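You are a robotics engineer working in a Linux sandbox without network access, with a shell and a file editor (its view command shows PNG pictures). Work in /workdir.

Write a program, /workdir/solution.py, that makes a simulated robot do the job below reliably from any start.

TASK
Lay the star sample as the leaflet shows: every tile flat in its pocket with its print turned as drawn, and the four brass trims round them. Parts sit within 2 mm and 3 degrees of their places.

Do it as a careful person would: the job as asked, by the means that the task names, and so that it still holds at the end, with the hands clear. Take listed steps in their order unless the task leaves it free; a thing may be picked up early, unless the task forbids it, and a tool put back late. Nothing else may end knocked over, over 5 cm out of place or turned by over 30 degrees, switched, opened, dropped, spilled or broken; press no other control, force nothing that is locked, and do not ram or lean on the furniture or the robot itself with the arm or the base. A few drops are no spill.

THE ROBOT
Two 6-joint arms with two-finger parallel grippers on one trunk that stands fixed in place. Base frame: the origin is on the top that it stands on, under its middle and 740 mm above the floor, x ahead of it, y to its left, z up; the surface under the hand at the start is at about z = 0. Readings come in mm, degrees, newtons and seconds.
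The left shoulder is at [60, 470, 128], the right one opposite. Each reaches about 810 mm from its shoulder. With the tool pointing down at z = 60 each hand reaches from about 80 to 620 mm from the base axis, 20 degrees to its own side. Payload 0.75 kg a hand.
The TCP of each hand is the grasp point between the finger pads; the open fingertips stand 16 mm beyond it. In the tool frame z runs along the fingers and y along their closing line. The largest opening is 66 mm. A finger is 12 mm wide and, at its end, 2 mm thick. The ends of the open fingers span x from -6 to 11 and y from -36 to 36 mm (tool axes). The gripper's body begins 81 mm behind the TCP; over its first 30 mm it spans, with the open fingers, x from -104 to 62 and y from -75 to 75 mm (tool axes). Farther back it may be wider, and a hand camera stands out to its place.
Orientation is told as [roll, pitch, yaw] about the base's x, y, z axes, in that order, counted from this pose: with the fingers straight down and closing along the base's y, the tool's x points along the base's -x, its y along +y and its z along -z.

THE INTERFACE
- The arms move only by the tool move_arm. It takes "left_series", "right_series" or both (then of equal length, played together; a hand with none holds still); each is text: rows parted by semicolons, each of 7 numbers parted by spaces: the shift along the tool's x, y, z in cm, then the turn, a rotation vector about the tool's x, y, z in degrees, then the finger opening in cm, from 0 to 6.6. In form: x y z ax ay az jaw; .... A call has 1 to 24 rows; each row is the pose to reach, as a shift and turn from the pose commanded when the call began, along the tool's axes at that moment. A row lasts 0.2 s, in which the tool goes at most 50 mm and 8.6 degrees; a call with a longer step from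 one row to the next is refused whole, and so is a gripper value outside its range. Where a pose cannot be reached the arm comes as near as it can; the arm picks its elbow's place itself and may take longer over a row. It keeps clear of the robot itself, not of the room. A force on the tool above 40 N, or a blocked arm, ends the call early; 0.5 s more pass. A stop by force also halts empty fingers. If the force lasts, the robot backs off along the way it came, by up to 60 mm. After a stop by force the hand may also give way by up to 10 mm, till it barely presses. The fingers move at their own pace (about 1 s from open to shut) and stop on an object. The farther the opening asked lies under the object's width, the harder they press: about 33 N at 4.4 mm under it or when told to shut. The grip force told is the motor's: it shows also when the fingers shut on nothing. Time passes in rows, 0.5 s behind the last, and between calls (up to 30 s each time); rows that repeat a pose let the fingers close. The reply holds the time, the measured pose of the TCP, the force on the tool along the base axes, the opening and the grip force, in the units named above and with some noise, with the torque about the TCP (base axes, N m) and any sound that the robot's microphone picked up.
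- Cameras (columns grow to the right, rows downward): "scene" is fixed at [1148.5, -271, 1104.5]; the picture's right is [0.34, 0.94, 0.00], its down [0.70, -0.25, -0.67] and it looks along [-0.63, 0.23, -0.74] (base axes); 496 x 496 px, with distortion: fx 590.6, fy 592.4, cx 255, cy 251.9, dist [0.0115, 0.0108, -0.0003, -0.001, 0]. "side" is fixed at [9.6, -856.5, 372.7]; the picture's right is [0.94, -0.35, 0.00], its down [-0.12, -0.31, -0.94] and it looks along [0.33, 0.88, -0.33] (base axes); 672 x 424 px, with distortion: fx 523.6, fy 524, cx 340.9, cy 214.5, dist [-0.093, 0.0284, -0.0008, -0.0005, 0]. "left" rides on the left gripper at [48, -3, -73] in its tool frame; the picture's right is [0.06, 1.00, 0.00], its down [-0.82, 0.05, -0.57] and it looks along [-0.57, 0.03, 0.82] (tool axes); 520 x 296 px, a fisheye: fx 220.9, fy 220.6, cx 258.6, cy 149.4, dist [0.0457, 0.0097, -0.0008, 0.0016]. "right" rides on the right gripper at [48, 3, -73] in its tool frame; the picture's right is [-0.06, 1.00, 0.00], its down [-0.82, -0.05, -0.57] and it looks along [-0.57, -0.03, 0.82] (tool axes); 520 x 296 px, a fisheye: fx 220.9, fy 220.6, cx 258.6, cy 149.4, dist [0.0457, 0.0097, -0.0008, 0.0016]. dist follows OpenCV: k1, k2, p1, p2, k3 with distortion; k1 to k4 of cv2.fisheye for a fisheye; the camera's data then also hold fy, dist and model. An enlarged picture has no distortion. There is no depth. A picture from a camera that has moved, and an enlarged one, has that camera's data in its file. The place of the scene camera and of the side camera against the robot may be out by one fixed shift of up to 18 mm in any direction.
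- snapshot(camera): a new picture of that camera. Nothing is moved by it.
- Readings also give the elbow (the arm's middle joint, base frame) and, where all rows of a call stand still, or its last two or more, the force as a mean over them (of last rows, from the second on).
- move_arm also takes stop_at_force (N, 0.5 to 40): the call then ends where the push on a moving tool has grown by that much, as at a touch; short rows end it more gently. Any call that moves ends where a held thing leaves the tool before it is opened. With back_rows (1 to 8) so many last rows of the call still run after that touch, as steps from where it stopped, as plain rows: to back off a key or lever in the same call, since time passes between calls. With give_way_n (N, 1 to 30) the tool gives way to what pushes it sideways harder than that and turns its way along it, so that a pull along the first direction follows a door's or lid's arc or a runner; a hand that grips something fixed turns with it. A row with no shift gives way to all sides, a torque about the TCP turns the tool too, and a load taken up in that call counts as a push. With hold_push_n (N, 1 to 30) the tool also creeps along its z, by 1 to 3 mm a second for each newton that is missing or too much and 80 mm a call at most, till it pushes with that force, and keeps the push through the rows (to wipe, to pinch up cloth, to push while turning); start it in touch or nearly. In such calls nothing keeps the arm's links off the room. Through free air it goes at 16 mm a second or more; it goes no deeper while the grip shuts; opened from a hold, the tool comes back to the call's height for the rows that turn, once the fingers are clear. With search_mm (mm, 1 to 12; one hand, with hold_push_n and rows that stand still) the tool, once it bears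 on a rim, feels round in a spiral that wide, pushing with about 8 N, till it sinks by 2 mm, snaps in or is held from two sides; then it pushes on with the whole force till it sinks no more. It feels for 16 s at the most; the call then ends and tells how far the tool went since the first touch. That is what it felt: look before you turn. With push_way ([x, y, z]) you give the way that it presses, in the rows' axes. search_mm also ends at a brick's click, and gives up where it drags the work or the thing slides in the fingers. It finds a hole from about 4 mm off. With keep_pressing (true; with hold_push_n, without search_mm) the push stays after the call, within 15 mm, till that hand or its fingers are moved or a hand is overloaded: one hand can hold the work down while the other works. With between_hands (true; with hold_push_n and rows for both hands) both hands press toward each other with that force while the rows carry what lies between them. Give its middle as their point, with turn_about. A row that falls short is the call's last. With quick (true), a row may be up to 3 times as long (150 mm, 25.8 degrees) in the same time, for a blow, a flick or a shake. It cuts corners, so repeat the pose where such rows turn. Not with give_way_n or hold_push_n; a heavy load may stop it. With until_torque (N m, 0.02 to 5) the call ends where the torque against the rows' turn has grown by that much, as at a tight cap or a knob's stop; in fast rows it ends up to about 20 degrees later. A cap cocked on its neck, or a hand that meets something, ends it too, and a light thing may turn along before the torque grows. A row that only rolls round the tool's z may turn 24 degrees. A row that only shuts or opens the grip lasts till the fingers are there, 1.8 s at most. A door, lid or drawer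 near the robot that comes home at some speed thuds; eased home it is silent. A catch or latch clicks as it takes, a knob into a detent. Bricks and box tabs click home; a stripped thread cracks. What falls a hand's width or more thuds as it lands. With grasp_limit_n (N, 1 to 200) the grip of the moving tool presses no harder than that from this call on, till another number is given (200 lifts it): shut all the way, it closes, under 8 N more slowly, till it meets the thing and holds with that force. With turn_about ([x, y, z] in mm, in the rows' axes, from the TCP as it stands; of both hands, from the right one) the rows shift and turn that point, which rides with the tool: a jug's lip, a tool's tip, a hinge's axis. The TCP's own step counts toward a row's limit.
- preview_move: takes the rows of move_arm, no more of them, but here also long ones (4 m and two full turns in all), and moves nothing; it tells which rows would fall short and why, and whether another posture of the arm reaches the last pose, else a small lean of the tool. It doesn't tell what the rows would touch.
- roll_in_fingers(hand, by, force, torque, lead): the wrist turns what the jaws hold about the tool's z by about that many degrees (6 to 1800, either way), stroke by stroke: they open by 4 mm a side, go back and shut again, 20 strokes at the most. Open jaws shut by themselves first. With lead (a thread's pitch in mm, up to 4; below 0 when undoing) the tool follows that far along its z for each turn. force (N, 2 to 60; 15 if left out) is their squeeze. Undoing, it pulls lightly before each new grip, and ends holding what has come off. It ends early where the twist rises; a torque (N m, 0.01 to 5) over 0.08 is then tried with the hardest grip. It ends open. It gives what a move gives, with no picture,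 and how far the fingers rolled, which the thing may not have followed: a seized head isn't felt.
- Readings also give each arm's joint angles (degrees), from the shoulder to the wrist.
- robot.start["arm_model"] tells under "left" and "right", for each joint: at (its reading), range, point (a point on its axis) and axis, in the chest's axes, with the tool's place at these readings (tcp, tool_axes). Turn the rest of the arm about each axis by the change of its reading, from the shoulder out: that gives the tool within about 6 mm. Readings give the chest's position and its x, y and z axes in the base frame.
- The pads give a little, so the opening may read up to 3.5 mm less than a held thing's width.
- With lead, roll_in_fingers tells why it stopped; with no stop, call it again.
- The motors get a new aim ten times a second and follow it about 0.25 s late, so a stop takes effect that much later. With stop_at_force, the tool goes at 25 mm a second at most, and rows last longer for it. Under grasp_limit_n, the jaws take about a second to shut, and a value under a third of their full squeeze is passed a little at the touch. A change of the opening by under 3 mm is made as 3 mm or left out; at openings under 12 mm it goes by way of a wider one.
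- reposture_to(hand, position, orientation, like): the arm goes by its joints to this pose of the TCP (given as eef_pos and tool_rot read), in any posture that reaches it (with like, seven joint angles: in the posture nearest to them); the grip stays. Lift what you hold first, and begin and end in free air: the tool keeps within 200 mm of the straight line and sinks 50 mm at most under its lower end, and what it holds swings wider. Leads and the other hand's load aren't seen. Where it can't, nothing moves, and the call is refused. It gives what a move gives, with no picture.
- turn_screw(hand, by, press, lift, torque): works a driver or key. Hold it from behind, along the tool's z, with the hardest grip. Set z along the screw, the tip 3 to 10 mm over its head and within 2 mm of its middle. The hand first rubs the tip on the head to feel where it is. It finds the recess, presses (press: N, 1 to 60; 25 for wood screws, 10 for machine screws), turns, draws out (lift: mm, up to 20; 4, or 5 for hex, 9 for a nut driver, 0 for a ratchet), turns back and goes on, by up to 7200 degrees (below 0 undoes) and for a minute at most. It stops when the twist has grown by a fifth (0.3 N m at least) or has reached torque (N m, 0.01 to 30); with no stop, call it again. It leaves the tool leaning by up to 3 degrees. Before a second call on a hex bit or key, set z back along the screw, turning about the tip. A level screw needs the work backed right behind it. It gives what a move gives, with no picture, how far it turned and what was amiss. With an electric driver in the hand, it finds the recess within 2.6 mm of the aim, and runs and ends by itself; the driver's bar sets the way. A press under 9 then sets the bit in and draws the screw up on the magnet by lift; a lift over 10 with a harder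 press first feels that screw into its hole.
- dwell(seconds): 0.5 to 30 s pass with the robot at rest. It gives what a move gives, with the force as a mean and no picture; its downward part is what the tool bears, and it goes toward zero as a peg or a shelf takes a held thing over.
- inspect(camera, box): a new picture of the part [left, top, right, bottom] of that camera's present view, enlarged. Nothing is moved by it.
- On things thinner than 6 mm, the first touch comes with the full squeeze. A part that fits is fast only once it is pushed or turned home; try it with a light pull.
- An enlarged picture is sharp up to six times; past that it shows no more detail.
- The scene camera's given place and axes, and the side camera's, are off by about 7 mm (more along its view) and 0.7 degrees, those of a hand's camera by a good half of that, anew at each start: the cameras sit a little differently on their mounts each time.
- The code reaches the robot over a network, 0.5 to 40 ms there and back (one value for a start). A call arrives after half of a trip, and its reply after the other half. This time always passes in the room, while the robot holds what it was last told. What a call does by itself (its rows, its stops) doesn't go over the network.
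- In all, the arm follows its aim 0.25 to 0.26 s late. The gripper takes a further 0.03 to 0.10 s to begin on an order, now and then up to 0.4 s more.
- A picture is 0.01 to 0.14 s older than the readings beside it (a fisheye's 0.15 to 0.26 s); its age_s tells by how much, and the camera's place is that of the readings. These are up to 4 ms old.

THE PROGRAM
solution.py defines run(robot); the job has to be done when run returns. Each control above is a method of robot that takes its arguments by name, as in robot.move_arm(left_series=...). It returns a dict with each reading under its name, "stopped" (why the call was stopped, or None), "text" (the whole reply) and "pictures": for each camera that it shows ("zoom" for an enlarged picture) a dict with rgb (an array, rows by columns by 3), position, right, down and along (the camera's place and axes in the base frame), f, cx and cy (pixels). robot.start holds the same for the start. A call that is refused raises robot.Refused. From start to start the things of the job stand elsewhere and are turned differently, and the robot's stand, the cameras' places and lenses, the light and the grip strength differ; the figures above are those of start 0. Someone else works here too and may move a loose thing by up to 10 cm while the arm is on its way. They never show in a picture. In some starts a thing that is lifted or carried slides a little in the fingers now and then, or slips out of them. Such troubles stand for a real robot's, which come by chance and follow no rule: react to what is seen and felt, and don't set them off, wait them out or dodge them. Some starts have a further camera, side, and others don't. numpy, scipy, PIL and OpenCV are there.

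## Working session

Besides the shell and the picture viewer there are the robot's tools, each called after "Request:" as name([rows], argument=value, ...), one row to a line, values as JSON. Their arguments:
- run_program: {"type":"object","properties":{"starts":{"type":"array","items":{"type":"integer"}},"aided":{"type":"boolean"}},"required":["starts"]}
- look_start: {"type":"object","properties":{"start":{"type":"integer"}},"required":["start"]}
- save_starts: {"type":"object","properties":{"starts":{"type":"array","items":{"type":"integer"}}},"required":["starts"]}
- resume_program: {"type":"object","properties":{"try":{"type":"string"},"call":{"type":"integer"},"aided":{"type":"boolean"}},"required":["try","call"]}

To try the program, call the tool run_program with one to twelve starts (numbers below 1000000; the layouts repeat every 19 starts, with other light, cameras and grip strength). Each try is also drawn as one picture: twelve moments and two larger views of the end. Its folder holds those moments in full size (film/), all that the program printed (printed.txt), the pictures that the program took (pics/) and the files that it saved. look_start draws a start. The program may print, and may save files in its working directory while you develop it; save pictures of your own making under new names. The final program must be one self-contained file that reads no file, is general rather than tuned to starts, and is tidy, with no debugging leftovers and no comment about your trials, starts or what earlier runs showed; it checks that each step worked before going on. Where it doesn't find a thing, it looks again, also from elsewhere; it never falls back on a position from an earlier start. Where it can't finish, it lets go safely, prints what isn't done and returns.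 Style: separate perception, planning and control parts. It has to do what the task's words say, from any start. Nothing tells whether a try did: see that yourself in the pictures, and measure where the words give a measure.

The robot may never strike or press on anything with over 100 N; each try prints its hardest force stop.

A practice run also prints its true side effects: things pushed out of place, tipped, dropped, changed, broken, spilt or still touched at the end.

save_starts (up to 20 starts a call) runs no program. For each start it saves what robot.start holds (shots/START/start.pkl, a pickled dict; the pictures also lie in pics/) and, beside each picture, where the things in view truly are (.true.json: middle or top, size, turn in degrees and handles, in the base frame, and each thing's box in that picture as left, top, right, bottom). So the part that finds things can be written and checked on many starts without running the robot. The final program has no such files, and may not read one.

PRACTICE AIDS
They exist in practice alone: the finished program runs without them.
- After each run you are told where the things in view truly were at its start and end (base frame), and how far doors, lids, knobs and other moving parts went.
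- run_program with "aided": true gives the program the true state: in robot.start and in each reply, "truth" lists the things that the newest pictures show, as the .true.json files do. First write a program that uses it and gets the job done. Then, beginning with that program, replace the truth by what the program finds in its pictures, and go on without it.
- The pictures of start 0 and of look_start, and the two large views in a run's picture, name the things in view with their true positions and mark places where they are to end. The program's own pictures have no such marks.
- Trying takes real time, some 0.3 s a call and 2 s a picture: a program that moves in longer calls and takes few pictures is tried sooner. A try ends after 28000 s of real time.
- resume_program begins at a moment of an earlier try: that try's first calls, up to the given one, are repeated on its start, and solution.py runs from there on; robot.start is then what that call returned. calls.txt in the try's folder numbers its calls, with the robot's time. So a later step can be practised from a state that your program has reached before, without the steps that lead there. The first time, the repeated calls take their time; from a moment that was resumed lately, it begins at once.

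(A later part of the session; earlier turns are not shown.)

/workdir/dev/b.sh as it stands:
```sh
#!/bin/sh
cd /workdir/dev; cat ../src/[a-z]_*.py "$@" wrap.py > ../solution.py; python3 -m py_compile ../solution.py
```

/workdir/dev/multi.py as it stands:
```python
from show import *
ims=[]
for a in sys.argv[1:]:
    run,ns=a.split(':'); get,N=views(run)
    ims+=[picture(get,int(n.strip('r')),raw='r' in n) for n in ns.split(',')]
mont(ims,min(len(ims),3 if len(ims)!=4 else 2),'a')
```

View /workdir/view/a.png

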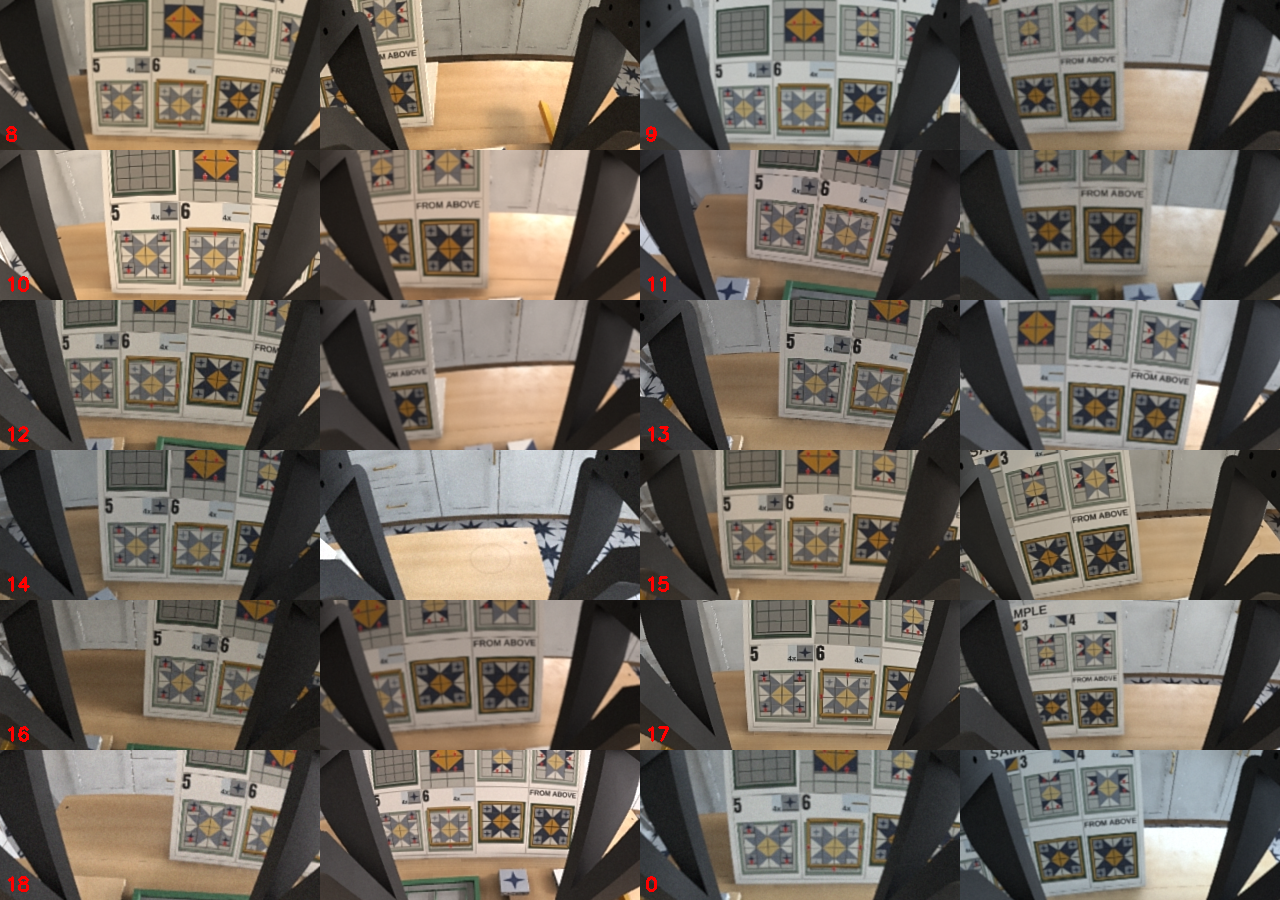

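```bash
cd /workdir/dev; cp -r ../src src_v9; python3 final.py /workdir/dev/final_v9.py; ./b.sh audit.py
```

```text
unused run
2006 lines
```

Request:
run_program(starts=[68,69,70,71,72,73,74,75,76,77,78,80])

```text
start 68: the program ran to its end; ended at 966 s after 644 calls; force stops 0; side effects: none; picture: runs/032_start68/film.png
truly, at the start (base frame, mm): tile setting grid middle [347.0, 6.0, 10.0], turned -92.0 degrees; point tile middle [232.0, 212.0, 18.0], turned -180.0 degrees; point tile middle [304.0, 212.0, 18.0], turned 1.0 degrees; point tile middle [379.0, 198.0, 18.0], turned -178.0 degrees; corner tile middle [448.0, 212.0, 18.0], turned 2.0 degrees; point tile middle [232.0, 290.0, 18.0], turned -90.0 degrees; centre tile middle [304.0, 290.0, 18.0], turned 93.0 degrees; centre tile middle [376.0, 290.0, 18.0], turned -176.0 degrees; centre tile middle [448.0, 290.0, 18.0], turned 88.0 degrees; point tile middle [217.0, -197.0, 18.0], turned -31.0 degrees; point tile middle [304.0, -192.0, 18.0], turned 89.0 degrees; corner tile middle [376.0, -192.0, 18.0], turned 178.0 degrees; corner tile middle [448.0, -192.0, 18.0], turned 92.0 degrees; centre tile middle [232.0, -270.0, 18.0], turned 177.0 degrees; point tile middle [304.0, -270.0, 18.0], turned 180.0 degrees; corner tile middle [376.0, -270.0, 18.0], turned 87.0 degrees
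truly, at the end (base frame, mm): tile setting grid middle [347.0, 6.0, 10.0], turned -92.0 degrees; point tile middle [376.0, 84.0, 20.0], turned 88.0 degrees; point tile middle [323.0, 86.0, 20.0], turned -2.0 degrees; point tile middle [268.0, 35.0, 20.0], turned 178.0 degrees; corner tile middle [428.0, 83.0, 20.0], turned -2.0 degrees; point tile middle [426.0, 30.0, 20.0], turned -92.0 degrees; centre tile middle [321.0, 33.0, 20.0], turned 89.0 degrees; centre tile middle [374.0, 31.0, 20.0], turned -2.0 degrees; centre tile middle [319.0, -20.0, 20.0], turned 178.0 degrees; point tile middle [318.0, -73.0, 20.0], turned -92.0 degrees; point tile middle [267.0, -18.0, 20.0], turned 88.0 degrees; corner tile middle [264.0, -71.0, 20.0], turned 88.0 degrees; corner tile middle [270.0, 88.0, 20.0], turned 179.0 degrees; centre tile middle [372.0, -22.0, 20.0], turned -93.0 degrees; point tile middle [371.0, -75.0, 20.0], turned 178.0 degrees; corner tile middle [424.0, -76.0, 20.0], turned -92.0 degrees
The sample is laid.
cpu 66 s, sim 966 s, calls 645, pictures 268

start 69: the program ran to its end; ended at 949 s after 612 calls; force stops 0; side effects: none; picture: runs/032_start69/film.png
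truly, at the start (base frame, mm): tile setting grid middle [340.0, 7.0, 10.0], turned -96.0 degrees; point tile middle [232.0, 212.0, 18.0], turned -180.0 degrees; point tile middle [304.0, 212.0, 18.0], turned 1.0 degrees; point tile middle [376.0, 212.0, 18.0], turned 177.0 degrees; corner tile middle [448.0, 212.0, 18.0], turned 2.0 degrees; point tile middle [232.0, 290.0, 18.0], turned -90.0 degrees; centre tile middle [304.0, 290.0, 18.0], turned 93.0 degrees; centre tile middle [376.0, 290.0, 18.0], turned -176.0 degrees; centre tile middle [448.0, 290.0, 18.0], turned 88.0 degrees; point tile middle [236.0, -180.0, 18.0], turned -92.0 degrees; point tile middle [304.0, -192.0, 18.0], turned 89.0 degrees; corner tile middle [376.0, -192.0, 18.0], turned 178.0 degrees; corner tile middle [448.0, -192.0, 18.0], turned 92.0 degrees; centre tile middle [232.0, -270.0, 18.0], turned 177.0 degrees; point tile middle [304.0, -270.0, 18.0], turned 180.0 degrees; corner tile middle [376.0, -270.0, 18.0], turned 87.0 degrees
truly, at the end (base frame, mm): tile setting grid middle [340.0, 7.0, 10.0], turned -96.0 degrees; point tile middle [322.0, 89.0, 20.0], turned -5.0 degrees; point tile middle [422.0, 25.0, 20.0], turned -96.0 degrees; point tile middle [375.0, 83.0, 20.0], turned 84.0 degrees; corner tile middle [427.0, 78.0, 20.0], turned -6.0 degrees; point tile middle [263.0, 42.0, 20.0], turned 174.0 degrees; centre tile middle [369.0, 31.0, 20.0], turned -6.0 degrees; centre tile middle [316.0, 36.0, 20.0], turned 84.0 degrees; centre tile middle [311.0, -17.0, 20.0], turned 174.0 degrees; point tile middle [305.0, -69.0, 20.0], turned -96.0 degrees; point tile middle [258.0, -10.0, 20.0], turned 84.0 degrees; corner tile middle [410.0, -81.0, 20.0], turned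 -96.0 degrees; corner tile middle [252.0, -64.0, 20.0], turned -6.0 degrees; centre tile middle [364.0, -22.0, 20.0], turned -96.0 degrees; point tile middle [416.0, -27.0, 20.0], turned -6.0 degrees; corner tile middle [269.0, 95.0, 20.0], turned -96.0 degrees
The sample is laid.
cpu 55 s, sim 948 s, calls 613, pictures 249

start 70: the program ran to its end; ended at 1003 s after 681 calls; force stops 0; side effects: none; picture: runs/032_start70/film.png
truly, at the start (base frame, mm): tile setting grid middle [254.0, 59.0, 10.0], turned 173.0 degrees; point tile middle [232.0, 262.0, 18.0], turned -180.0 degrees; point tile middle [304.0, 262.0, 18.0], turned 1.0 degrees; point tile middle [376.0, 262.0, 18.0], turned 177.0 degrees; corner tile middle [448.0, 262.0, 18.0], turned 2.0 degrees; point tile middle [232.0, 340.0, 18.0], turned -90.0 degrees; centre tile middle [304.0, 340.0, 18.0], turned 93.0 degrees; centre tile middle [376.0, 340.0, 18.0], turned -176.0 degrees; centre tile middle [448.0, 340.0, 18.0], turned 88.0 degrees; point tile middle [232.0, -142.0, 18.0], turned 0.0 degrees; point tile middle [304.0, -142.0, 18.0], turned 89.0 degrees; corner tile middle [376.0, -142.0, 18.0], turned 178.0 degrees; corner tile middle [448.0, -142.0, 18.0], turned 92.0 degrees; centre tile middle [232.0, -220.0, 18.0], turned 177.0 degrees; point tile middle [304.0, -220.0, 18.0], turned 180.0 degrees; corner tile middle [376.0, -220.0, 18.0], turned 87.0 degrees
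truly, at the end (base frame, mm): tile setting grid middle [254.0, 59.0, 10.0], turned 173.0 degrees; point tile middle [290.0, 135.0, 20.0], turned 83.0 degrees; point tile middle [336.0, 76.0, 20.0], turned -97.0 degrees; point tile middle [237.0, 141.0, 20.0], turned -7.0 degrees; corner tile middle [342.0, 129.0, 20.0], turned -7.0 degrees; point tile middle [179.0, 95.0, 20.0], turned 173.0 degrees; centre tile middle [231.0, 89.0, 20.0], turned 83.0 degrees; centre tile middle [283.0, 82.0, 20.0], turned -7.0 degrees; centre tile middle [277.0, 29.0, 20.0], turned -97.0 degrees; point tile middle [218.0, -17.0, 20.0], turned -97.0 degrees; point tile middle [271.0, -23.0, 20.0], turned 173.0 degrees; corner tile middle [166.0, -10.0, 20.0], turned 83.0 degrees; corner tile middle [324.0, -30.0, 20.0], turned -97.0 degrees; centre tile middle [224.0, 36.0, 20.0], turned 173.0 degrees; point tile middle [172.0, 42.0, 20.0], turned 83.0 degrees; corner tile middle [185.0, 147.0, 20.0], turned 83.0 degrees
[351] MISHAP the hand has come down on something
Mishap: the hand has come down on something
[362] FOUND ('corner', array([ 371.58, -146.64,   18.06]), -2, 1)
[379] SLID [-1.38 -0.09  3.32 -0.1   0.08 -0.09]
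[417] MISHAP stopped in row 18 (right hand): the held thing left the tool; the commanded pose is now th
Mishap: stopped in row 18 (right hand): the held thing left the tool; the commanded pose is now the measured one
[423] FOUND ('corner', array([ 340.85, -108.24,   20.72]), 39, 4)
The sample is laid.
cpu 60 s, sim 1003 s, calls 682, pictures 283

start 71: the program ran to its end; ended at 929 s after 605 calls; force stops 0; side effects: none; picture: runs/032_start71/film.png
truly, at the start (base frame, mm): tile setting grid middle [319.0, 1.0, 10.0], turned -92.0 degrees; point tile middle [232.0, 212.0, 18.0], turned -180.0 degrees; point tile middle [301.0, 196.0, 18.0], turned -103.0 degrees; point tile middle [376.0, 212.0, 18.0], turned 177.0 degrees; corner tile middle [450.0, 193.0, 18.0], turned -52.0 degrees; point tile middle [232.0, 290.0, 18.0], turned -90.0 degrees; centre tile middle [314.0, 305.0, 18.0], turned -2.0 degrees; centre tile middle [379.0, 300.0, 18.0], turned -94.0 degrees; centre tile middle [448.0, 290.0, 18.0], turned 88.0 degrees; point tile middle [232.0, -192.0, 18.0], turned 0.0 degrees; point tile middle [304.0, -192.0, 18.0], turned 89.0 degrees; corner tile middle [376.0, -192.0, 18.0], turned 178.0 degrees; corner tile middle [448.0, -192.0, 18.0], turned 92.0 degrees; centre tile middle [232.0, -270.0, 18.0], turned 177.0 degrees; point tile middle [304.0, -270.0, 18.0], turned 180.0 degrees; corner tile middle [376.0, -270.0, 18.0], turned 87.0 degrees
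truly, at the end (base frame, mm): tile setting grid middle [319.0, 1.0, 10.0], turned -92.0 degrees; point tile middle [241.0, 30.0, 20.0], turned 178.0 degrees; point tile middle [399.0, 25.0, 20.0], turned -91.0 degrees; point tile middle [348.0, 79.0, 20.0], turned 88.0 degrees; corner tile middle [401.0, 78.0, 20.0], turned -92.0 degrees; point tile middle [294.0, 82.0, 20.0], turned -2.0 degrees; centre tile middle [294.0, 29.0, 20.0], turned 88.0 degrees; centre tile middle [291.0, -25.0, 20.0], turned 178.0 degrees; centre tile middle [346.0, 27.0, 20.0], turned -2.0 degrees; point tile middle [290.0, -78.0, 20.0], turned -92.0 degrees; point tile middle [398.0, -28.0, 20.0], turned -2.0 degrees; corner tile middle [241.0, 83.0, 20.0], turned 88.0 degrees; corner tile middle [237.0, -76.0, 20.0], turned -2.0 degrees; centre tile middle [344.0, -26.0, 20.0], turned -92.0 degrees; point tile middle [342.0, -79.0, 20.0], turned 178.0 degrees; corner tile middle [396.0, -81.0, 20.0], turned 88.0 degrees
The sample is laid.
cpu 56 s, sim 929 s, calls 606, pictures 250

start 72: the program ran to its end; ended at 926 s after 633 calls; force stops 0; side effects: none; picture: runs/032_start72/film.png
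truly, at the start (base frame, mm): tile setting grid middle [320.0, 61.0, 10.0], turned -93.0 degrees; point tile middle [232.0, 262.0, 18.0], turned -180.0 degrees; point tile middle [304.0, 262.0, 18.0], turned 1.0 degrees; point tile middle [376.0, 262.0, 18.0], turned 177.0 degrees; corner tile middle [448.0, 262.0, 18.0], turned 2.0 degrees; point tile middle [232.0, 340.0, 18.0], turned -90.0 degrees; centre tile middle [304.0, 340.0, 18.0], turned 93.0 degrees; centre tile middle [376.0, 340.0, 18.0], turned -176.0 degrees; centre tile middle [448.0, 340.0, 18.0], turned 88.0 degrees; point tile middle [232.0, -142.0, 18.0], turned 0.0 degrees; point tile middle [304.0, -142.0, 18.0], turned 89.0 degrees; corner tile middle [376.0, -142.0, 18.0], turned 178.0 degrees; corner tile middle [448.0, -142.0, 18.0], turned 92.0 degrees; centre tile middle [232.0, -220.0, 18.0], turned 177.0 degrees; point tile middle [304.0, -220.0, 18.0], turned 180.0 degrees; corner tile middle [376.0, -220.0, 18.0], turned 87.0 degrees
truly, at the end (base frame, mm): tile setting grid middle [320.0, 61.0, 10.0], turned -93.0 degrees; point tile middle [401.0, 83.0, 20.0], turned -93.0 degrees; point tile middle [351.0, 138.0, 20.0], turned 87.0 degrees; point tile middle [242.0, 91.0, 20.0], turned 177.0 degrees; corner tile middle [404.0, 135.0, 20.0], turned 177.0 degrees; point tile middle [298.0, 142.0, 20.0], turned -3.0 degrees; centre tile middle [295.0, 89.0, 20.0], turned 87.0 degrees; centre tile middle [348.0, 86.0, 20.0], turned -3.0 degrees; centre tile middle [345.0, 33.0, 20.0], turned -93.0 degrees; point tile middle [239.0, 39.0, 20.0], turned 86.0 degrees; point tile middle [397.0, 29.0, 20.0], turned -3.0 degrees; corner tile middle [236.0, -14.0, 20.0], turned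 -3.0 degrees; corner tile middle [245.0, 144.0, 20.0], turned 177.0 degrees; centre tile middle [292.0, 36.0, 20.0], turned 177.0 degrees; point tile middle [289.0, -17.0, 20.0], turned -94.0 degrees; corner tile middle [394.0, -23.0, 20.0], turned -3.0 degrees
The sample is laid.
cpu 56 s, sim 926 s, calls 634, pictures 265

start 73: the program ran to its end; ended at 930 s after 631 calls; force stops 0; side effects: none; picture: runs/032_start73/film.png
truly, at the start (base frame, mm): tile setting grid middle [339.0, -33.0, 10.0], turned -90.0 degrees; point tile middle [232.0, 162.0, 18.0], turned -180.0 degrees; point tile middle [304.0, 162.0, 18.0], turned 1.0 degrees; point tile middle [376.0, 162.0, 18.0], turned 177.0 degrees; corner tile middle [448.0, 162.0, 18.0], turned 2.0 degrees; point tile middle [232.0, 240.0, 18.0], turned -90.0 degrees; centre tile middle [304.0, 240.0, 18.0], turned 93.0 degrees; centre tile middle [376.0, 240.0, 18.0], turned -176.0 degrees; centre tile middle [448.0, 240.0, 18.0], turned 88.0 degrees; point tile middle [232.0, -242.0, 18.0], turned 0.0 degrees; point tile middle [304.0, -242.0, 18.0], turned 89.0 degrees; corner tile middle [376.0, -242.0, 18.0], turned 178.0 degrees; corner tile middle [448.0, -242.0, 18.0], turned 92.0 degrees; centre tile middle [232.0, -320.0, 18.0], turned 177.0 degrees; point tile middle [304.0, -320.0, 18.0], turned 180.0 degrees; corner tile middle [376.0, -320.0, 18.0], turned 87.0 degrees
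truly, at the end (base frame, mm): tile setting grid middle [339.0, -33.0, 10.0], turned -90.0 degrees; point tile middle [365.0, 46.0, 20.0], turned 90.0 degrees; point tile middle [312.0, 46.0, 20.0], turned 0.0 degrees; point tile middle [418.0, -7.0, 20.0], turned -90.0 degrees; corner tile middle [418.0, 46.0, 20.0], turned 0.0 degrees; point tile middle [260.0, -7.0, 20.0], turned -180.0 degrees; centre tile middle [312.0, -6.0, 20.0], turned 90.0 degrees; centre tile middle [366.0, -7.0, 20.0], turned 0.0 degrees; centre tile middle [312.0, -60.0, 20.0], turned -179.0 degrees; point tile middle [312.0, -113.0, 20.0], turned -89.0 degrees; point tile middle [259.0, -60.0, 20.0], turned 90.0 degrees; corner tile middle [419.0, -113.0, 20.0], turned -180.0 degrees; corner tile middle [260.0, -113.0, 20.0], turned 0.0 degrees; centre tile middle [366.0, -60.0, 20.0], turned -90.0 degrees; point tile middle [419.0, -60.0, 20.0], turned 0.0 degrees; corner tile middle [259.0, 46.0, 20.0], turned 0.0 degrees
The sample is laid.
cpu 55 s, sim 930 s, calls 632, pictures 261

start 74: the program ran to its end; ended at 969 s after 643 calls; force stops 0; side effects: none; picture: runs/032_start74/film.png
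truly, at the start (base frame, mm): tile setting grid middle [269.0, -42.0, 10.0], turned -179.0 degrees; point tile middle [232.0, 162.0, 18.0], turned -180.0 degrees; point tile middle [304.0, 162.0, 18.0], turned 1.0 degrees; point tile middle [376.0, 162.0, 18.0], turned 177.0 degrees; corner tile middle [448.0, 162.0, 18.0], turned 2.0 degrees; point tile middle [232.0, 240.0, 18.0], turned -90.0 degrees; centre tile middle [304.0, 240.0, 18.0], turned 93.0 degrees; centre tile middle [376.0, 240.0, 18.0], turned -176.0 degrees; centre tile middle [448.0, 240.0, 18.0], turned 88.0 degrees; point tile middle [232.0, -242.0, 18.0], turned 0.0 degrees; point tile middle [304.0, -242.0, 18.0], turned 89.0 degrees; corner tile middle [376.0, -242.0, 18.0], turned 178.0 degrees; corner tile middle [448.0, -242.0, 18.0], turned 92.0 degrees; centre tile middle [232.0, -320.0, 18.0], turned 177.0 degrees; point tile middle [304.0, -320.0, 18.0], turned 180.0 degrees; corner tile middle [376.0, -320.0, 18.0], turned 87.0 degrees
truly, at the end (base frame, mm): tile setting grid middle [269.0, -42.0, 10.0], turned -179.0 degrees; point tile middle [349.0, -15.0, 20.0], turned -89.0 degrees; point tile middle [190.0, -16.0, 20.0], turned -179.0 degrees; point tile middle [295.0, 37.0, 20.0], turned 91.0 degrees; corner tile middle [348.0, 38.0, 20.0], turned -89.0 degrees; point tile middle [242.0, 37.0, 20.0], turned 1.0 degrees; centre tile middle [243.0, -69.0, 20.0], turned -179.0 degrees; centre tile middle [295.0, -15.0, 20.0], turned 1.0 degrees; centre tile middle [242.0, -16.0, 20.0], turned 92.0 degrees; point tile middle [245.0, -122.0, 20.0], turned -89.0 degrees; point tile middle [297.0, -121.0, 20.0], turned -179.0 degrees; corner tile middle [191.0, -122.0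, 20.0], turned 1.0 degrees; corner tile middle [188.0, 36.0, 20.0], turned -180.0 degrees; centre tile middle [296.0, -68.0, 20.0], turned -89.0 degrees; point tile middle [190.0, -70.0, 20.0], turned 91.0 degrees; corner tile middle [350.0, -120.0, 20.0], turned 91.0 degrees
[166] MISHAP a point part is not where it was
Mishap: a point part is not where it was
[170] FOUND ('point', array([ 271.3 , -342.22,   20.39]), -177, 1)
[263] MISHAP stopped in row 19 (left hand): the held thing left the tool; the commanded pose is now the
Mishap: stopped in row 19 (left hand): the held thing left the tool; the commanded pose is now the measured one
[268] FOUND ('point', array([302.86,  43.86,  23.24]), 92, 1)
[270] COAX
[344] SLID [ 0.27 -0.03  2.67 -0.02 -0.53 -0.08]
[436] MISHAP stopped in row 7 (left hand): the held thing left the tool; the commanded pose is now the 
Mishap: stopped in row 7 (left hand): the held thing left the tool; the commanded pose is now the measured one
[446] FOUND ('trim', array([349.74, 351.58,  23.08]), 0, 0)
The sample is laid.
cpu 63 s, sim 969 s, calls 644, pictures 266

start 75: the program ran to its end; ended at 1165 s after 741 calls; force stops 0; side effects: none; picture: runs/032_start75/film.png
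truly, at the start (base frame, mm): tile setting grid middle [334.0, 26.0, 10.0], turned -89.0 degrees; point tile middle [232.0, 212.0, 18.0], turned -180.0 degrees; point tile middle [304.0, 212.0, 18.0], turned 1.0 degrees; point tile middle [376.0, 212.0, 18.0], turned 177.0 degrees; corner tile middle [454.0, 288.0, 18.0], turned -42.0 degrees; point tile middle [232.0, 290.0, 18.0], turned -90.0 degrees; centre tile middle [304.0, 290.0, 18.0], turned 93.0 degrees; centre tile middle [376.0, 290.0, 18.0], turned -176.0 degrees; centre tile middle [448.0, 364.0, 18.0], turned 4.0 degrees; point tile middle [232.0, -192.0, 18.0], turned 0.0 degrees; point tile middle [304.0, -192.0, 18.0], turned 89.0 degrees; corner tile middle [376.0, -192.0, 18.0], turned 178.0 degrees; corner tile middle [450.0, -165.0, 18.0], turned 89.0 degrees; centre tile middle [226.0, -277.0, 18.0], turned 25.0 degrees; point tile middle [304.0, -270.0, 18.0], turned 180.0 degrees; corner tile middle [376.0, -270.0, 18.0], turned 87.0 degrees
truly, at the end (base frame, mm): tile setting grid middle [334.0, 26.0, 10.0], turned -89.0 degrees; point tile middle [254.0, 51.0, 20.0], turned -179.0 degrees; point tile middle [359.0, 105.0, 20.0], turned 91.0 degrees; point tile middle [414.0, 53.0, 20.0], turned -89.0 degrees; corner tile middle [413.0, 106.0, 20.0], turned -89.0 degrees; point tile middle [306.0, 105.0, 20.0], turned 1.0 degrees; centre tile middle [308.0, -1.0, 20.0], turned -180.0 degrees; centre tile middle [307.0, 52.0, 20.0], turned 91.0 degrees; centre tile middle [360.0, 52.0, 20.0], turned 1.0 degrees; point tile middle [362.0, -54.0, 20.0], turned -179.0 degrees; point tile middle [414.0, 0.0, 20.0], turned 1.0 degrees; corner tile middle [415.0, -53.0, 20.0], turned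 1.0 degrees; corner tile middle [256.0, -55.0, 20.0], turned 1.0 degrees; centre tile middle [361.0, 0.0, 20.0], turned -89.0 degrees; point tile middle [255.0, -2.0, 20.0], turned 91.0 degrees; corner tile middle [254.0, 104.0, 20.0], turned 1.0 degrees
[66] MISHAP stopped in row 12 (left hand): the held thing left the tool; the commanded pose is now the
Mishap: stopped in row 12 (left hand): the held thing left the tool; the commanded pose is now the measured one
[73] FOUND ('centre', array([334.69, 156.86,  26.86]), -143, 14)
[254] MISHAP stopped in row 8 (right hand): the held thing left the tool; the commanded pose is now the
Mishap: stopped in row 8 (right hand): the held thing left the tool; the commanded pose is now the measured one
[259] FOUND ('point', array([ 230.44, -194.02,   16.22]), 1, 1)
[603] MISHAP the part cannot be made out in the fingers
Mishap: the part cannot be made out in the fingers
[620] FOUND ('trim', array([ 337.14, -379.1 ,   16.94]), -180, 0)
[636] MISHAP the part cannot be made out in the fingers
Mishap: the part cannot be made out in the fingers
[654] FOUND ('trim', array([ 338.84, -379.79,   16.99]), -179, 0)
[708] DOUBT the corner tile of step 5 at (79, -80) mm from the grid's middle
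The sample is laid.
cpu 74 s, sim 1165 s, calls 742, pictures 292

start 76: the program ran to its end; ended at 925 s after 614 calls; force stops 0; side effects: none; picture: runs/032_start76/film.png
truly, at the start (base frame, mm): tile setting grid middle [318.0, 17.0, 10.0], turned -90.0 degrees; point tile middle [237.0, 222.0, 18.0], turned 179.0 degrees; point tile middle [309.0, 221.0, 18.0], turned 0.0 degrees; point tile middle [381.0, 219.0, 18.0], turned 176.0 degrees; corner tile middle [453.0, 218.0, 18.0], turned 1.0 degrees; point tile middle [238.0, 300.0, 18.0], turned -91.0 degrees; centre tile middle [310.0, 299.0, 18.0], turned 91.0 degrees; centre tile middle [382.0, 297.0, 18.0], turned -177.0 degrees; centre tile middle [454.0, 296.0, 18.0], turned 87.0 degrees; point tile middle [232.0, -167.0, 18.0], turned -30.0 degrees; point tile middle [304.0, -192.0, 18.0], turned 89.0 degrees; corner tile middle [376.0, -192.0, 18.0], turned 178.0 degrees; corner tile middle [448.0, -192.0, 18.0], turned 92.0 degrees; centre tile middle [232.0, -270.0, 18.0], turned 177.0 degrees; point tile middle [304.0, -270.0, 18.0], turned 180.0 degrees; corner tile middle [376.0, -270.0, 18.0], turned 87.0 degrees
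truly, at the end (base frame, mm): tile setting grid middle [318.0, 17.0, 10.0], turned -90.0 degrees; point tile middle [239.0, 43.0, 20.0], turned -180.0 degrees; point tile middle [291.0, 96.0, 20.0], turned 0.0 degrees; point tile middle [345.0, 96.0, 20.0], turned 90.0 degrees; corner tile middle [398.0, 97.0, 20.0], turned 0.0 degrees; point tile middle [398.0, 44.0, 20.0], turned -90.0 degrees; centre tile middle [292.0, 43.0, 20.0], turned 91.0 degrees; centre tile middle [345.0, 43.0, 20.0], turned 0.0 degrees; centre tile middle [292.0, -10.0, 20.0], turned -180.0 degrees; point tile middle [292.0, -63.0, 20.0], turned -90.0 degrees; point tile middle [398.0, -9.0, 20.0], turned 0.0 degrees; corner tile middle [398.0, -62.0, 20.0], turned 0.0 degrees; corner tile middle [238.0, 96.0, 20.0], turned -179.0 degrees; centre tile middle [345.0, -10.0, 20.0], turned -90.0 degrees; point tile middle [345.0, -62.0, 20.0], turned -180.0 degrees; corner tile middle [240.0, -63.0, 20.0], turned -90.0 degrees
The sample is laid.
cpu 55 s, sim 925 s, calls 615, pictures 251

start 77: the program ran to its end; ended at 1001 s after 640 calls; force stops 0; side effects: none; picture: runs/032_start77/film.png
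truly, at the start (base frame, mm): tile setting grid middle [317.0, 12.0, 10.0], turned -84.0 degrees; point tile middle [235.0, 223.0, 18.0], turned -180.0 degrees; point tile middle [307.0, 223.0, 18.0], turned 1.0 degrees; point tile middle [379.0, 223.0, 18.0], turned 177.0 degrees; corner tile middle [451.0, 224.0, 18.0], turned 2.0 degrees; point tile middle [234.0, 301.0, 18.0], turned -90.0 degrees; centre tile middle [306.0, 301.0, 18.0], turned 93.0 degrees; centre tile middle [378.0, 301.0, 18.0], turned -176.0 degrees; centre tile middle [450.0, 302.0, 18.0], turned 88.0 degrees; point tile middle [232.0, -192.0, 18.0], turned 0.0 degrees; point tile middle [304.0, -192.0, 18.0], turned 89.0 degrees; corner tile middle [376.0, -192.0, 18.0], turned 178.0 degrees; corner tile middle [448.0, -192.0, 18.0], turned 92.0 degrees; centre tile middle [232.0, -270.0, 18.0], turned 177.0 degrees; point tile middle [304.0, -270.0, 18.0], turned 180.0 degrees; corner tile middle [376.0, -270.0, 18.0], turned 87.0 degrees
truly, at the end (base frame, mm): tile setting grid middle [317.0, 12.0, 10.0], turned -84.0 degrees; point tile middle [235.0, 30.0, 20.0], turned -174.0 degrees; point tile middle [334.0, 94.0, 20.0], turned 96.0 degrees; point tile middle [282.0, 89.0, 20.0], turned 6.0 degrees; corner tile middle [387.0, 100.0, 20.0], turned 6.0 degrees; point tile middle [393.0, 47.0, 20.0], turned -84.0 degrees; centre tile middle [346.0, -12.0, 20.0], turned -84.0 degrees; centre tile middle [340.0, 41.0, 20.0], turned 6.0 degrees; centre tile middle [287.0, 35.0, 20.0], turned 96.0 degrees; point tile middle [298.0, -70.0, 20.0], turned -84.0 degrees; point tile middle [398.0, -6.0, 20.0], turned 6.0 degrees; corner tile middle [229.0, 82.0, 20.0], turned 96.0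 degrees; corner tile middle [404.0, -58.0, 20.0], turned -84.0 degrees; centre tile middle [293.0, -17.0, 20.0], turned -174.0 degrees; point tile middle [351.0, -64.0, 20.0], turned -174.0 degrees; corner tile middle [246.0, -75.0, 20.0], turned 6.0 degrees
[422] STAND UP right [ 376.62 -420.41    4.69] 180 18 7.0 to [147.55  18.61   0.  ]
The sample is laid.
cpu 65 s, sim 1001 s, calls 641, pictures 261

start 78: the program ran to its end; ended at 949 s after 638 calls; force stops 0; side effects: none; picture: runs/032_start78/film.png
truly, at the start (base frame, mm): tile setting grid middle [307.0, 6.0, 10.0], turned -91.0 degrees; point tile middle [236.0, 225.0, 18.0], turned -180.0 degrees; point tile middle [308.0, 225.0, 18.0], turned 1.0 degrees; point tile middle [380.0, 225.0, 18.0], turned 177.0 degrees; corner tile middle [452.0, 225.0, 18.0], turned 2.0 degrees; point tile middle [236.0, 303.0, 18.0], turned -90.0 degrees; centre tile middle [308.0, 303.0, 18.0], turned 93.0 degrees; centre tile middle [380.0, 303.0, 18.0], turned -176.0 degrees; centre tile middle [452.0, 303.0, 18.0], turned 88.0 degrees; point tile middle [232.0, -192.0, 18.0], turned 0.0 degrees; point tile middle [304.0, -192.0, 18.0], turned 89.0 degrees; corner tile middle [376.0, -192.0, 18.0], turned 178.0 degrees; corner tile middle [448.0, -192.0, 18.0], turned 92.0 degrees; centre tile middle [232.0, -270.0, 18.0], turned 177.0 degrees; point tile middle [304.0, -270.0, 18.0], turned 180.0 degrees; corner tile middle [376.0, -270.0, 18.0], turned 87.0 degrees
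truly, at the end (base frame, mm): tile setting grid middle [307.0, 6.0, 10.0], turned -91.0 degrees; point tile middle [283.0, 86.0, 20.0], turned -2.0 degrees; point tile middle [387.0, 31.0, 20.0], turned -91.0 degrees; point tile middle [336.0, 85.0, 20.0], turned 89.0 degrees; corner tile middle [389.0, 83.0, 20.0], turned -1.0 degrees; point tile middle [229.0, 34.0, 20.0], turned 178.0 degrees; centre tile middle [281.0, 33.0, 20.0], turned 89.0 degrees; centre tile middle [280.0, -20.0, 20.0], turned 179.0 degrees; centre tile middle [335.0, 32.0, 20.0], turned -1.0 degrees; point tile middle [386.0, -23.0, 20.0], turned -2.0 degrees; point tile middle [227.0, -19.0, 20.0], turned 88.0 degrees; corner tile middle [226.0, -71.0, 20.0], turned -1.0 degrees; corner tile middle [230.0, 88.0, 20.0], turned 178.0 degrees; centre tile middle [333.0, -21.0, 20.0], turned -91.0 degrees; point tile middle [331.0, -74.0, 20.0], turned 178.0 degrees; corner tile middle [385.0, -76.0, 20.0], turned 88.0 degrees
[119] SLID [ 0.72  0.02  2.7  -0.01  0.16 -0.23]
The sample is laid.
cpu 55 s, sim 948 s, calls 639, pictures 264

start 80: the program ran to its end; ended at 1076 s after 706 calls; force stops 0; side effects: none; picture: runs/032_start80/film.png
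truly, at the start (base frame, mm): tile setting grid middle [335.0, -40.0, 10.0], turned -90.0 degrees; point tile middle [230.0, 146.0, 18.0], turned 51.0 degrees; point tile middle [304.0, 162.0, 18.0], turned 1.0 degrees; point tile middle [376.0, 162.0, 18.0], turned 177.0 degrees; corner tile middle [448.0, 162.0, 18.0], turned 2.0 degrees; point tile middle [232.0, 240.0, 18.0], turned -90.0 degrees; centre tile middle [304.0, 240.0, 18.0], turned 93.0 degrees; centre tile middle [376.0, 240.0, 18.0], turned -176.0 degrees; centre tile middle [448.0, 240.0, 18.0], turned 88.0 degrees; point tile middle [232.0, -242.0, 18.0], turned 0.0 degrees; point tile middle [304.0, -242.0, 18.0], turned 89.0 degrees; corner tile middle [376.0, -242.0, 18.0], turned 178.0 degrees; corner tile middle [448.0, -242.0, 18.0], turned 92.0 degrees; centre tile middle [232.0, -320.0, 18.0], turned 177.0 degrees; point tile middle [304.0, -320.0, 18.0], turned 180.0 degrees; corner tile middle [376.0, -320.0, 18.0], turned 87.0 degrees
truly, at the end (base frame, mm): tile setting grid middle [335.0, -40.0, 10.0], turned -90.0 degrees; point tile middle [308.0, 39.0, 20.0], turned 0.0 degrees; point tile middle [362.0, 40.0, 20.0], turned 90.0 degrees; point tile middle [415.0, -13.0, 20.0], turned -90.0 degrees; corner tile middle [415.0, 40.0, 20.0], turned 0.0 degrees; point tile middle [256.0, -13.0, 20.0], turned 180.0 degrees; centre tile middle [308.0, -14.0, 20.0], turned 90.0 degrees; centre tile middle [362.0, -14.0, 20.0], turned 0.0 degrees; centre tile middle [309.0, -66.0, 20.0], turned 180.0 degrees; point tile middle [415.0, -66.0, 20.0], turned 0.0 degrees; point tile middle [308.0, -119.0, 20.0], turned -90.0 degrees; corner tile middle [415.0, -119.0, 20.0], turned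 90.0 degrees; corner tile middle [255.0, -119.0, 20.0], turned -90.0 degrees; centre tile middle [362.0, -66.0, 20.0], turned -90.0 degrees; point tile middle [255.0, -66.0, 20.0], turned 90.0 degrees; corner tile middle [256.0, 39.0, 20.0], turned 0.0 degrees
[49] MISHAP stopped in row 1 (right hand): the held thing left the tool; the commanded pose is now the
Mishap: stopped in row 1 (right hand): the held thing left the tool; the commanded pose is now the measured one
[54] FOUND ('centre', array([361.58, -67.71,  20.34]), 90, 0)
[98] SLID [-0.48  0.51  2.84  0.05  0.34  0.56]
[212] MISHAP stopped in row 7 (right hand): the held thing left the tool; the commanded pose is now the
Mishap: stopped in row 7 (right hand): the held thing left the tool; the commanded pose is now the measured one
[218] FOUND ('point', array([ 300.93, -325.16,   18.05]), 179, 1)
[416] MISHAP stopped in row 21 (right hand): the held thing left the tool; the commanded pose is now th
Mishap: stopped in row 21 (right hand): the held thing left the tool; the commanded pose is now the measured one
[421] FOUND ('corner', array([ 303.49, -175.92,   19.18]), 39, 1)
[475] MISHAP stopped in row 7 (left hand): the held thing left the tool; the commanded pose is now the 
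Mishap: stopped in row 7 (left hand): the held thing left the tool; the commanded pose is now the measured one
[485] FOUND ('trim', array([341.74, 349.73,  20.55]), 0, 0)
[495] MISHAP stopped in row 6 (left hand): the held thing left the tool; the commanded pose is now the 
Mishap: stopped in row 6 (left hand): the held thing left the tool; the commanded pose is now the measured one
[505] FOUND ('trim', array([342.39, 349.47,  21.09]), 0, 0)
The sample is laid.
cpu 72 s, sim 1076 s, calls 707, pictures 284
```

```bash
cd /workdir/dev; python3 au.py $(ls ../runs | grep ^032_) | awk '{printf "%s%s", ($2==0?"\n"$1" ":" "), $10"("$6")"} END {print ""}'; grep -B5 -A1 "cannot be made out in" ../runs/032_start75/dbg.txt | cut -c1-200; grep -A3 -B3 DOUBT ../runs/032_start75/dbg.txt | cut -c1-150;  grep -B7 "come down on" ../runs/032_start70/dbg.txt | cut -c1-200
```

```text
032_start68 11.40(-5.25) 11.20(-5.40) 11.25(-5.10) 11.15(-5.15)
032_start69 11.50(-3.80) 11.10(-6.25) 11.30(-5.05) 10.55(-5.45)
032_start70 11.35(-5.40) 11.30(-5.05) 11.35(-5.35) 11.05(-4.40)
032_start71 11.50(-5.35) 11.20(-6.00) 11.25(-4.90) 10.65(-5.35)
032_start72 11.40(-6.20) 11.25(-4.90) 11.05(-6.10) 11.20(-4.20)
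032_start73 11.45(-5.95) 11.15(-5.70) 11.10(-5.55) 11.10(-5.00)
032_start74 11.40(-5.40) 11.45(-5.15) 11.25(-5.20) 11.00(-5.35)
032_start75 11.45(-6.50) 11.25(-5.55) 11.40(-4.05) 11.40(-5.10)
032_start76 11.50(-4.95) 11.25(-4.80) 11.25(-5.10) 11.30(-6.90)
032_start77 11.45(-5.55) 11.80(-6.40) 11.35(-3.75) 11.45(-5.85)
032_start78 11.65(-4.55) 11.35(-5.45) 11.15(-5.95) 11.40(-6.00)
032_start80 11.60(-5.30) 11.20(-5.25) 11.15(-6.05) 11.05(-5.55)
[595 p246 t866]       miss [ 0.13 -0.7   0.06 -0.08  0.01 -0.28] part 0.78 seen [ 0.01 -0.55  0.22  0.    0.1   0.39] -> [-0.08 -0.51  0.28] z 8.0 tilt 0.0
[596 p246 t867]    gripped 11.2 [ 2.68  0.   28.84] [0.8  0.5  1.08 0.4  0.59 0.6 ] [-0.2 -0.3  0.2]
[598 p247 t869]    lifted held 0.85 seen [-0.    0.07 -0.9   0.01  0.12  0.04] -> [ 0.02  0.02 -0.16  0.02]
[601 p248 t877]    over held 0.75 seen [ 0.02 -0.24 -0.5  -0.01 -0.01 -0.06] -> [ 0.02 -0.21 -0.16  0.  ] grid 0.89 [ 0.   -0.49  0.81 -0.21]
[603 p249 t878] held 0.5251559120174346
[603 p249 t878] MISHAP the part cannot be made out in the fingers
[620 p252 t918]    study [ 336.53 -378.62] 3888/0.98/0.99/-0/17 3875/0.97/0.99/-0/17 3270/0.41/0.95/-0/17 3003/0.84/0.79/0/21 2636/0.87/0.14/0/18 2507/0.71/0.45/0/27 (array([ 337.14, -379.1 ,   16.94]
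--
[628 p256 t933]       miss [ 0.66  0.36  0.14  0.03 -0.1  -0.06] part 0.79 seen [ 0.   -0.12  0.37 -0.    0.24  0.22] -> [-0.02 -0.14  0.12] z 8.1 tilt 0.1
[629 p256 t934]    gripped 11.2 [ 0.58 -0.   29.35] [0.79 0.5  1.06 0.4  0.62 0.6 ] [ 1.5 -0.4 -0.1]
[631 p257 t937]    lifted held 0.89 seen [ 0.12  0.08 -0.69  0.01  0.06 -0.04] -> [ 0.02  0.02 -0.1   0.01]
[634 p258 t945]    over held 0.78 seen [ 0.19 -0.34 -1.13 -0.02  0.05 -0.1 ] -> [ 0.06 -0.35 -0.29  0.01] grid 0.88 [ 0.54  0.77  0.6  -0.27]
[636 p259 t946] held 0.4705984119945352
[636 p259 t946] MISHAP the part cannot be made out in the fingers
[654 p262 t986]    study [ 340.46 -378.89] 3859/0.98/0.99/-0/17 3856/0.98/0.99/-0/17 3209/0.41/0.96/-0/17 2993/0.86/0.81/0/22 2857/0.79/0.69/0/26 2333/0.96/0.15/0/18 (array([ 338.84, -379.79,   16.99]
[699 p280 t1062]    overview 0.99 0.99 0.92 1.00 1.00 1.00 1.00 0.99 0.99 0.95 0.68 0.67 1.00 1.00 0.63 0.58 1.00 1.00 0.00 0.97
[703 p281 t1074]    overview 0.96 1.00 1.00 0.00 1.00
[708 p282 t1090]    overview 0.60
[708 p282 t1090] DOUBT the corner tile of step 5 at (79, -80) mm from the grid's middle
[711 p283 t1101]    misfit [0.39 0.54] [-0.26  0.46 -0.13 -0.15 -0.25  0.14] grid 0.79 [ 0.08  0.02 -0.01  0.01]
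[719 p285 t1118] audit 0 284 285
[724 p287 t1129] audit 1 286 287
[339 p141 t482]    gripped 48.8 [ 4.36  0.   25.35] [0.26 0.5  0.36 0.4  0.36 0.6 ] [-1.1 -1.8  0.4]
[341 p142 t485]    lifted held 0.92 seen [ 0.29 -0.09  0.03 -0.05 -0.2  -0.04] -> [ 0.26 -0.09  0.04 -0.15]
[343 p143 t489]    over held 0.71 seen [ 0.41 -0.1  -0.27 -0.06 -0.49 -0.03] -> [ 0.28 -0.1  -0.02 -0.22] grid 0.78 [ 0.09 -0.73 -1.34 -0.16]
[345 p144 t491]       miss [ 1.94  1.02 -9.48  0.22 -0.41  0.3 ] held 0.74 seen [ 0.72 -0.12 -0.8  -0.07 -0.13 -0.1 ] -> [ 0.37 -0.12 -0.21 -0.15] grid 0.94 [ 0.16 -0.24 -0.37 -0.11]
[347 p145 t493]       miss [ 0.08 -0.36 -5.81 -0.06 -0.34 -0.17] held 0.73 seen [ 0.74 -0.12 -0.82 -0.04 -0.05 -0.11] -> [ 0.37 -0.12 -0.2  -0.11] grid 0.93 [ 0.03 -0.28 -0.43 -0.05]
[349 p146 t494]       miss [-0.55  0.11 -5.04 -0.01 -0.42 -0.09] held 0.73 seen [ 0.78 -0.12 -0.87 -0.04  0.01 -0.12] -> [ 0.4  -0.13 -0.25 -0.09] grid 0.79 [-0.14  0.13 -1.94 -0.03]
[351 p147 t495]       miss [-0.41 -0.03 -3.53 -0.09 -1.25 -0.26] held 0.74 seen [ 0.81 -0.11 -0.91 -0.03  0.06 -0.12] -> [ 0.43 -0.14 -0.31 -0.06] grid 0.97 [0.08 0.27 2.2  0.12]
[351 p147 t495] MISHAP the hand has come down on something
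```

```bash
cd /workdir/dev; python3 multi.py 032_start75:249,r249 032_start70:146,r146
```

```text
(no output)
```

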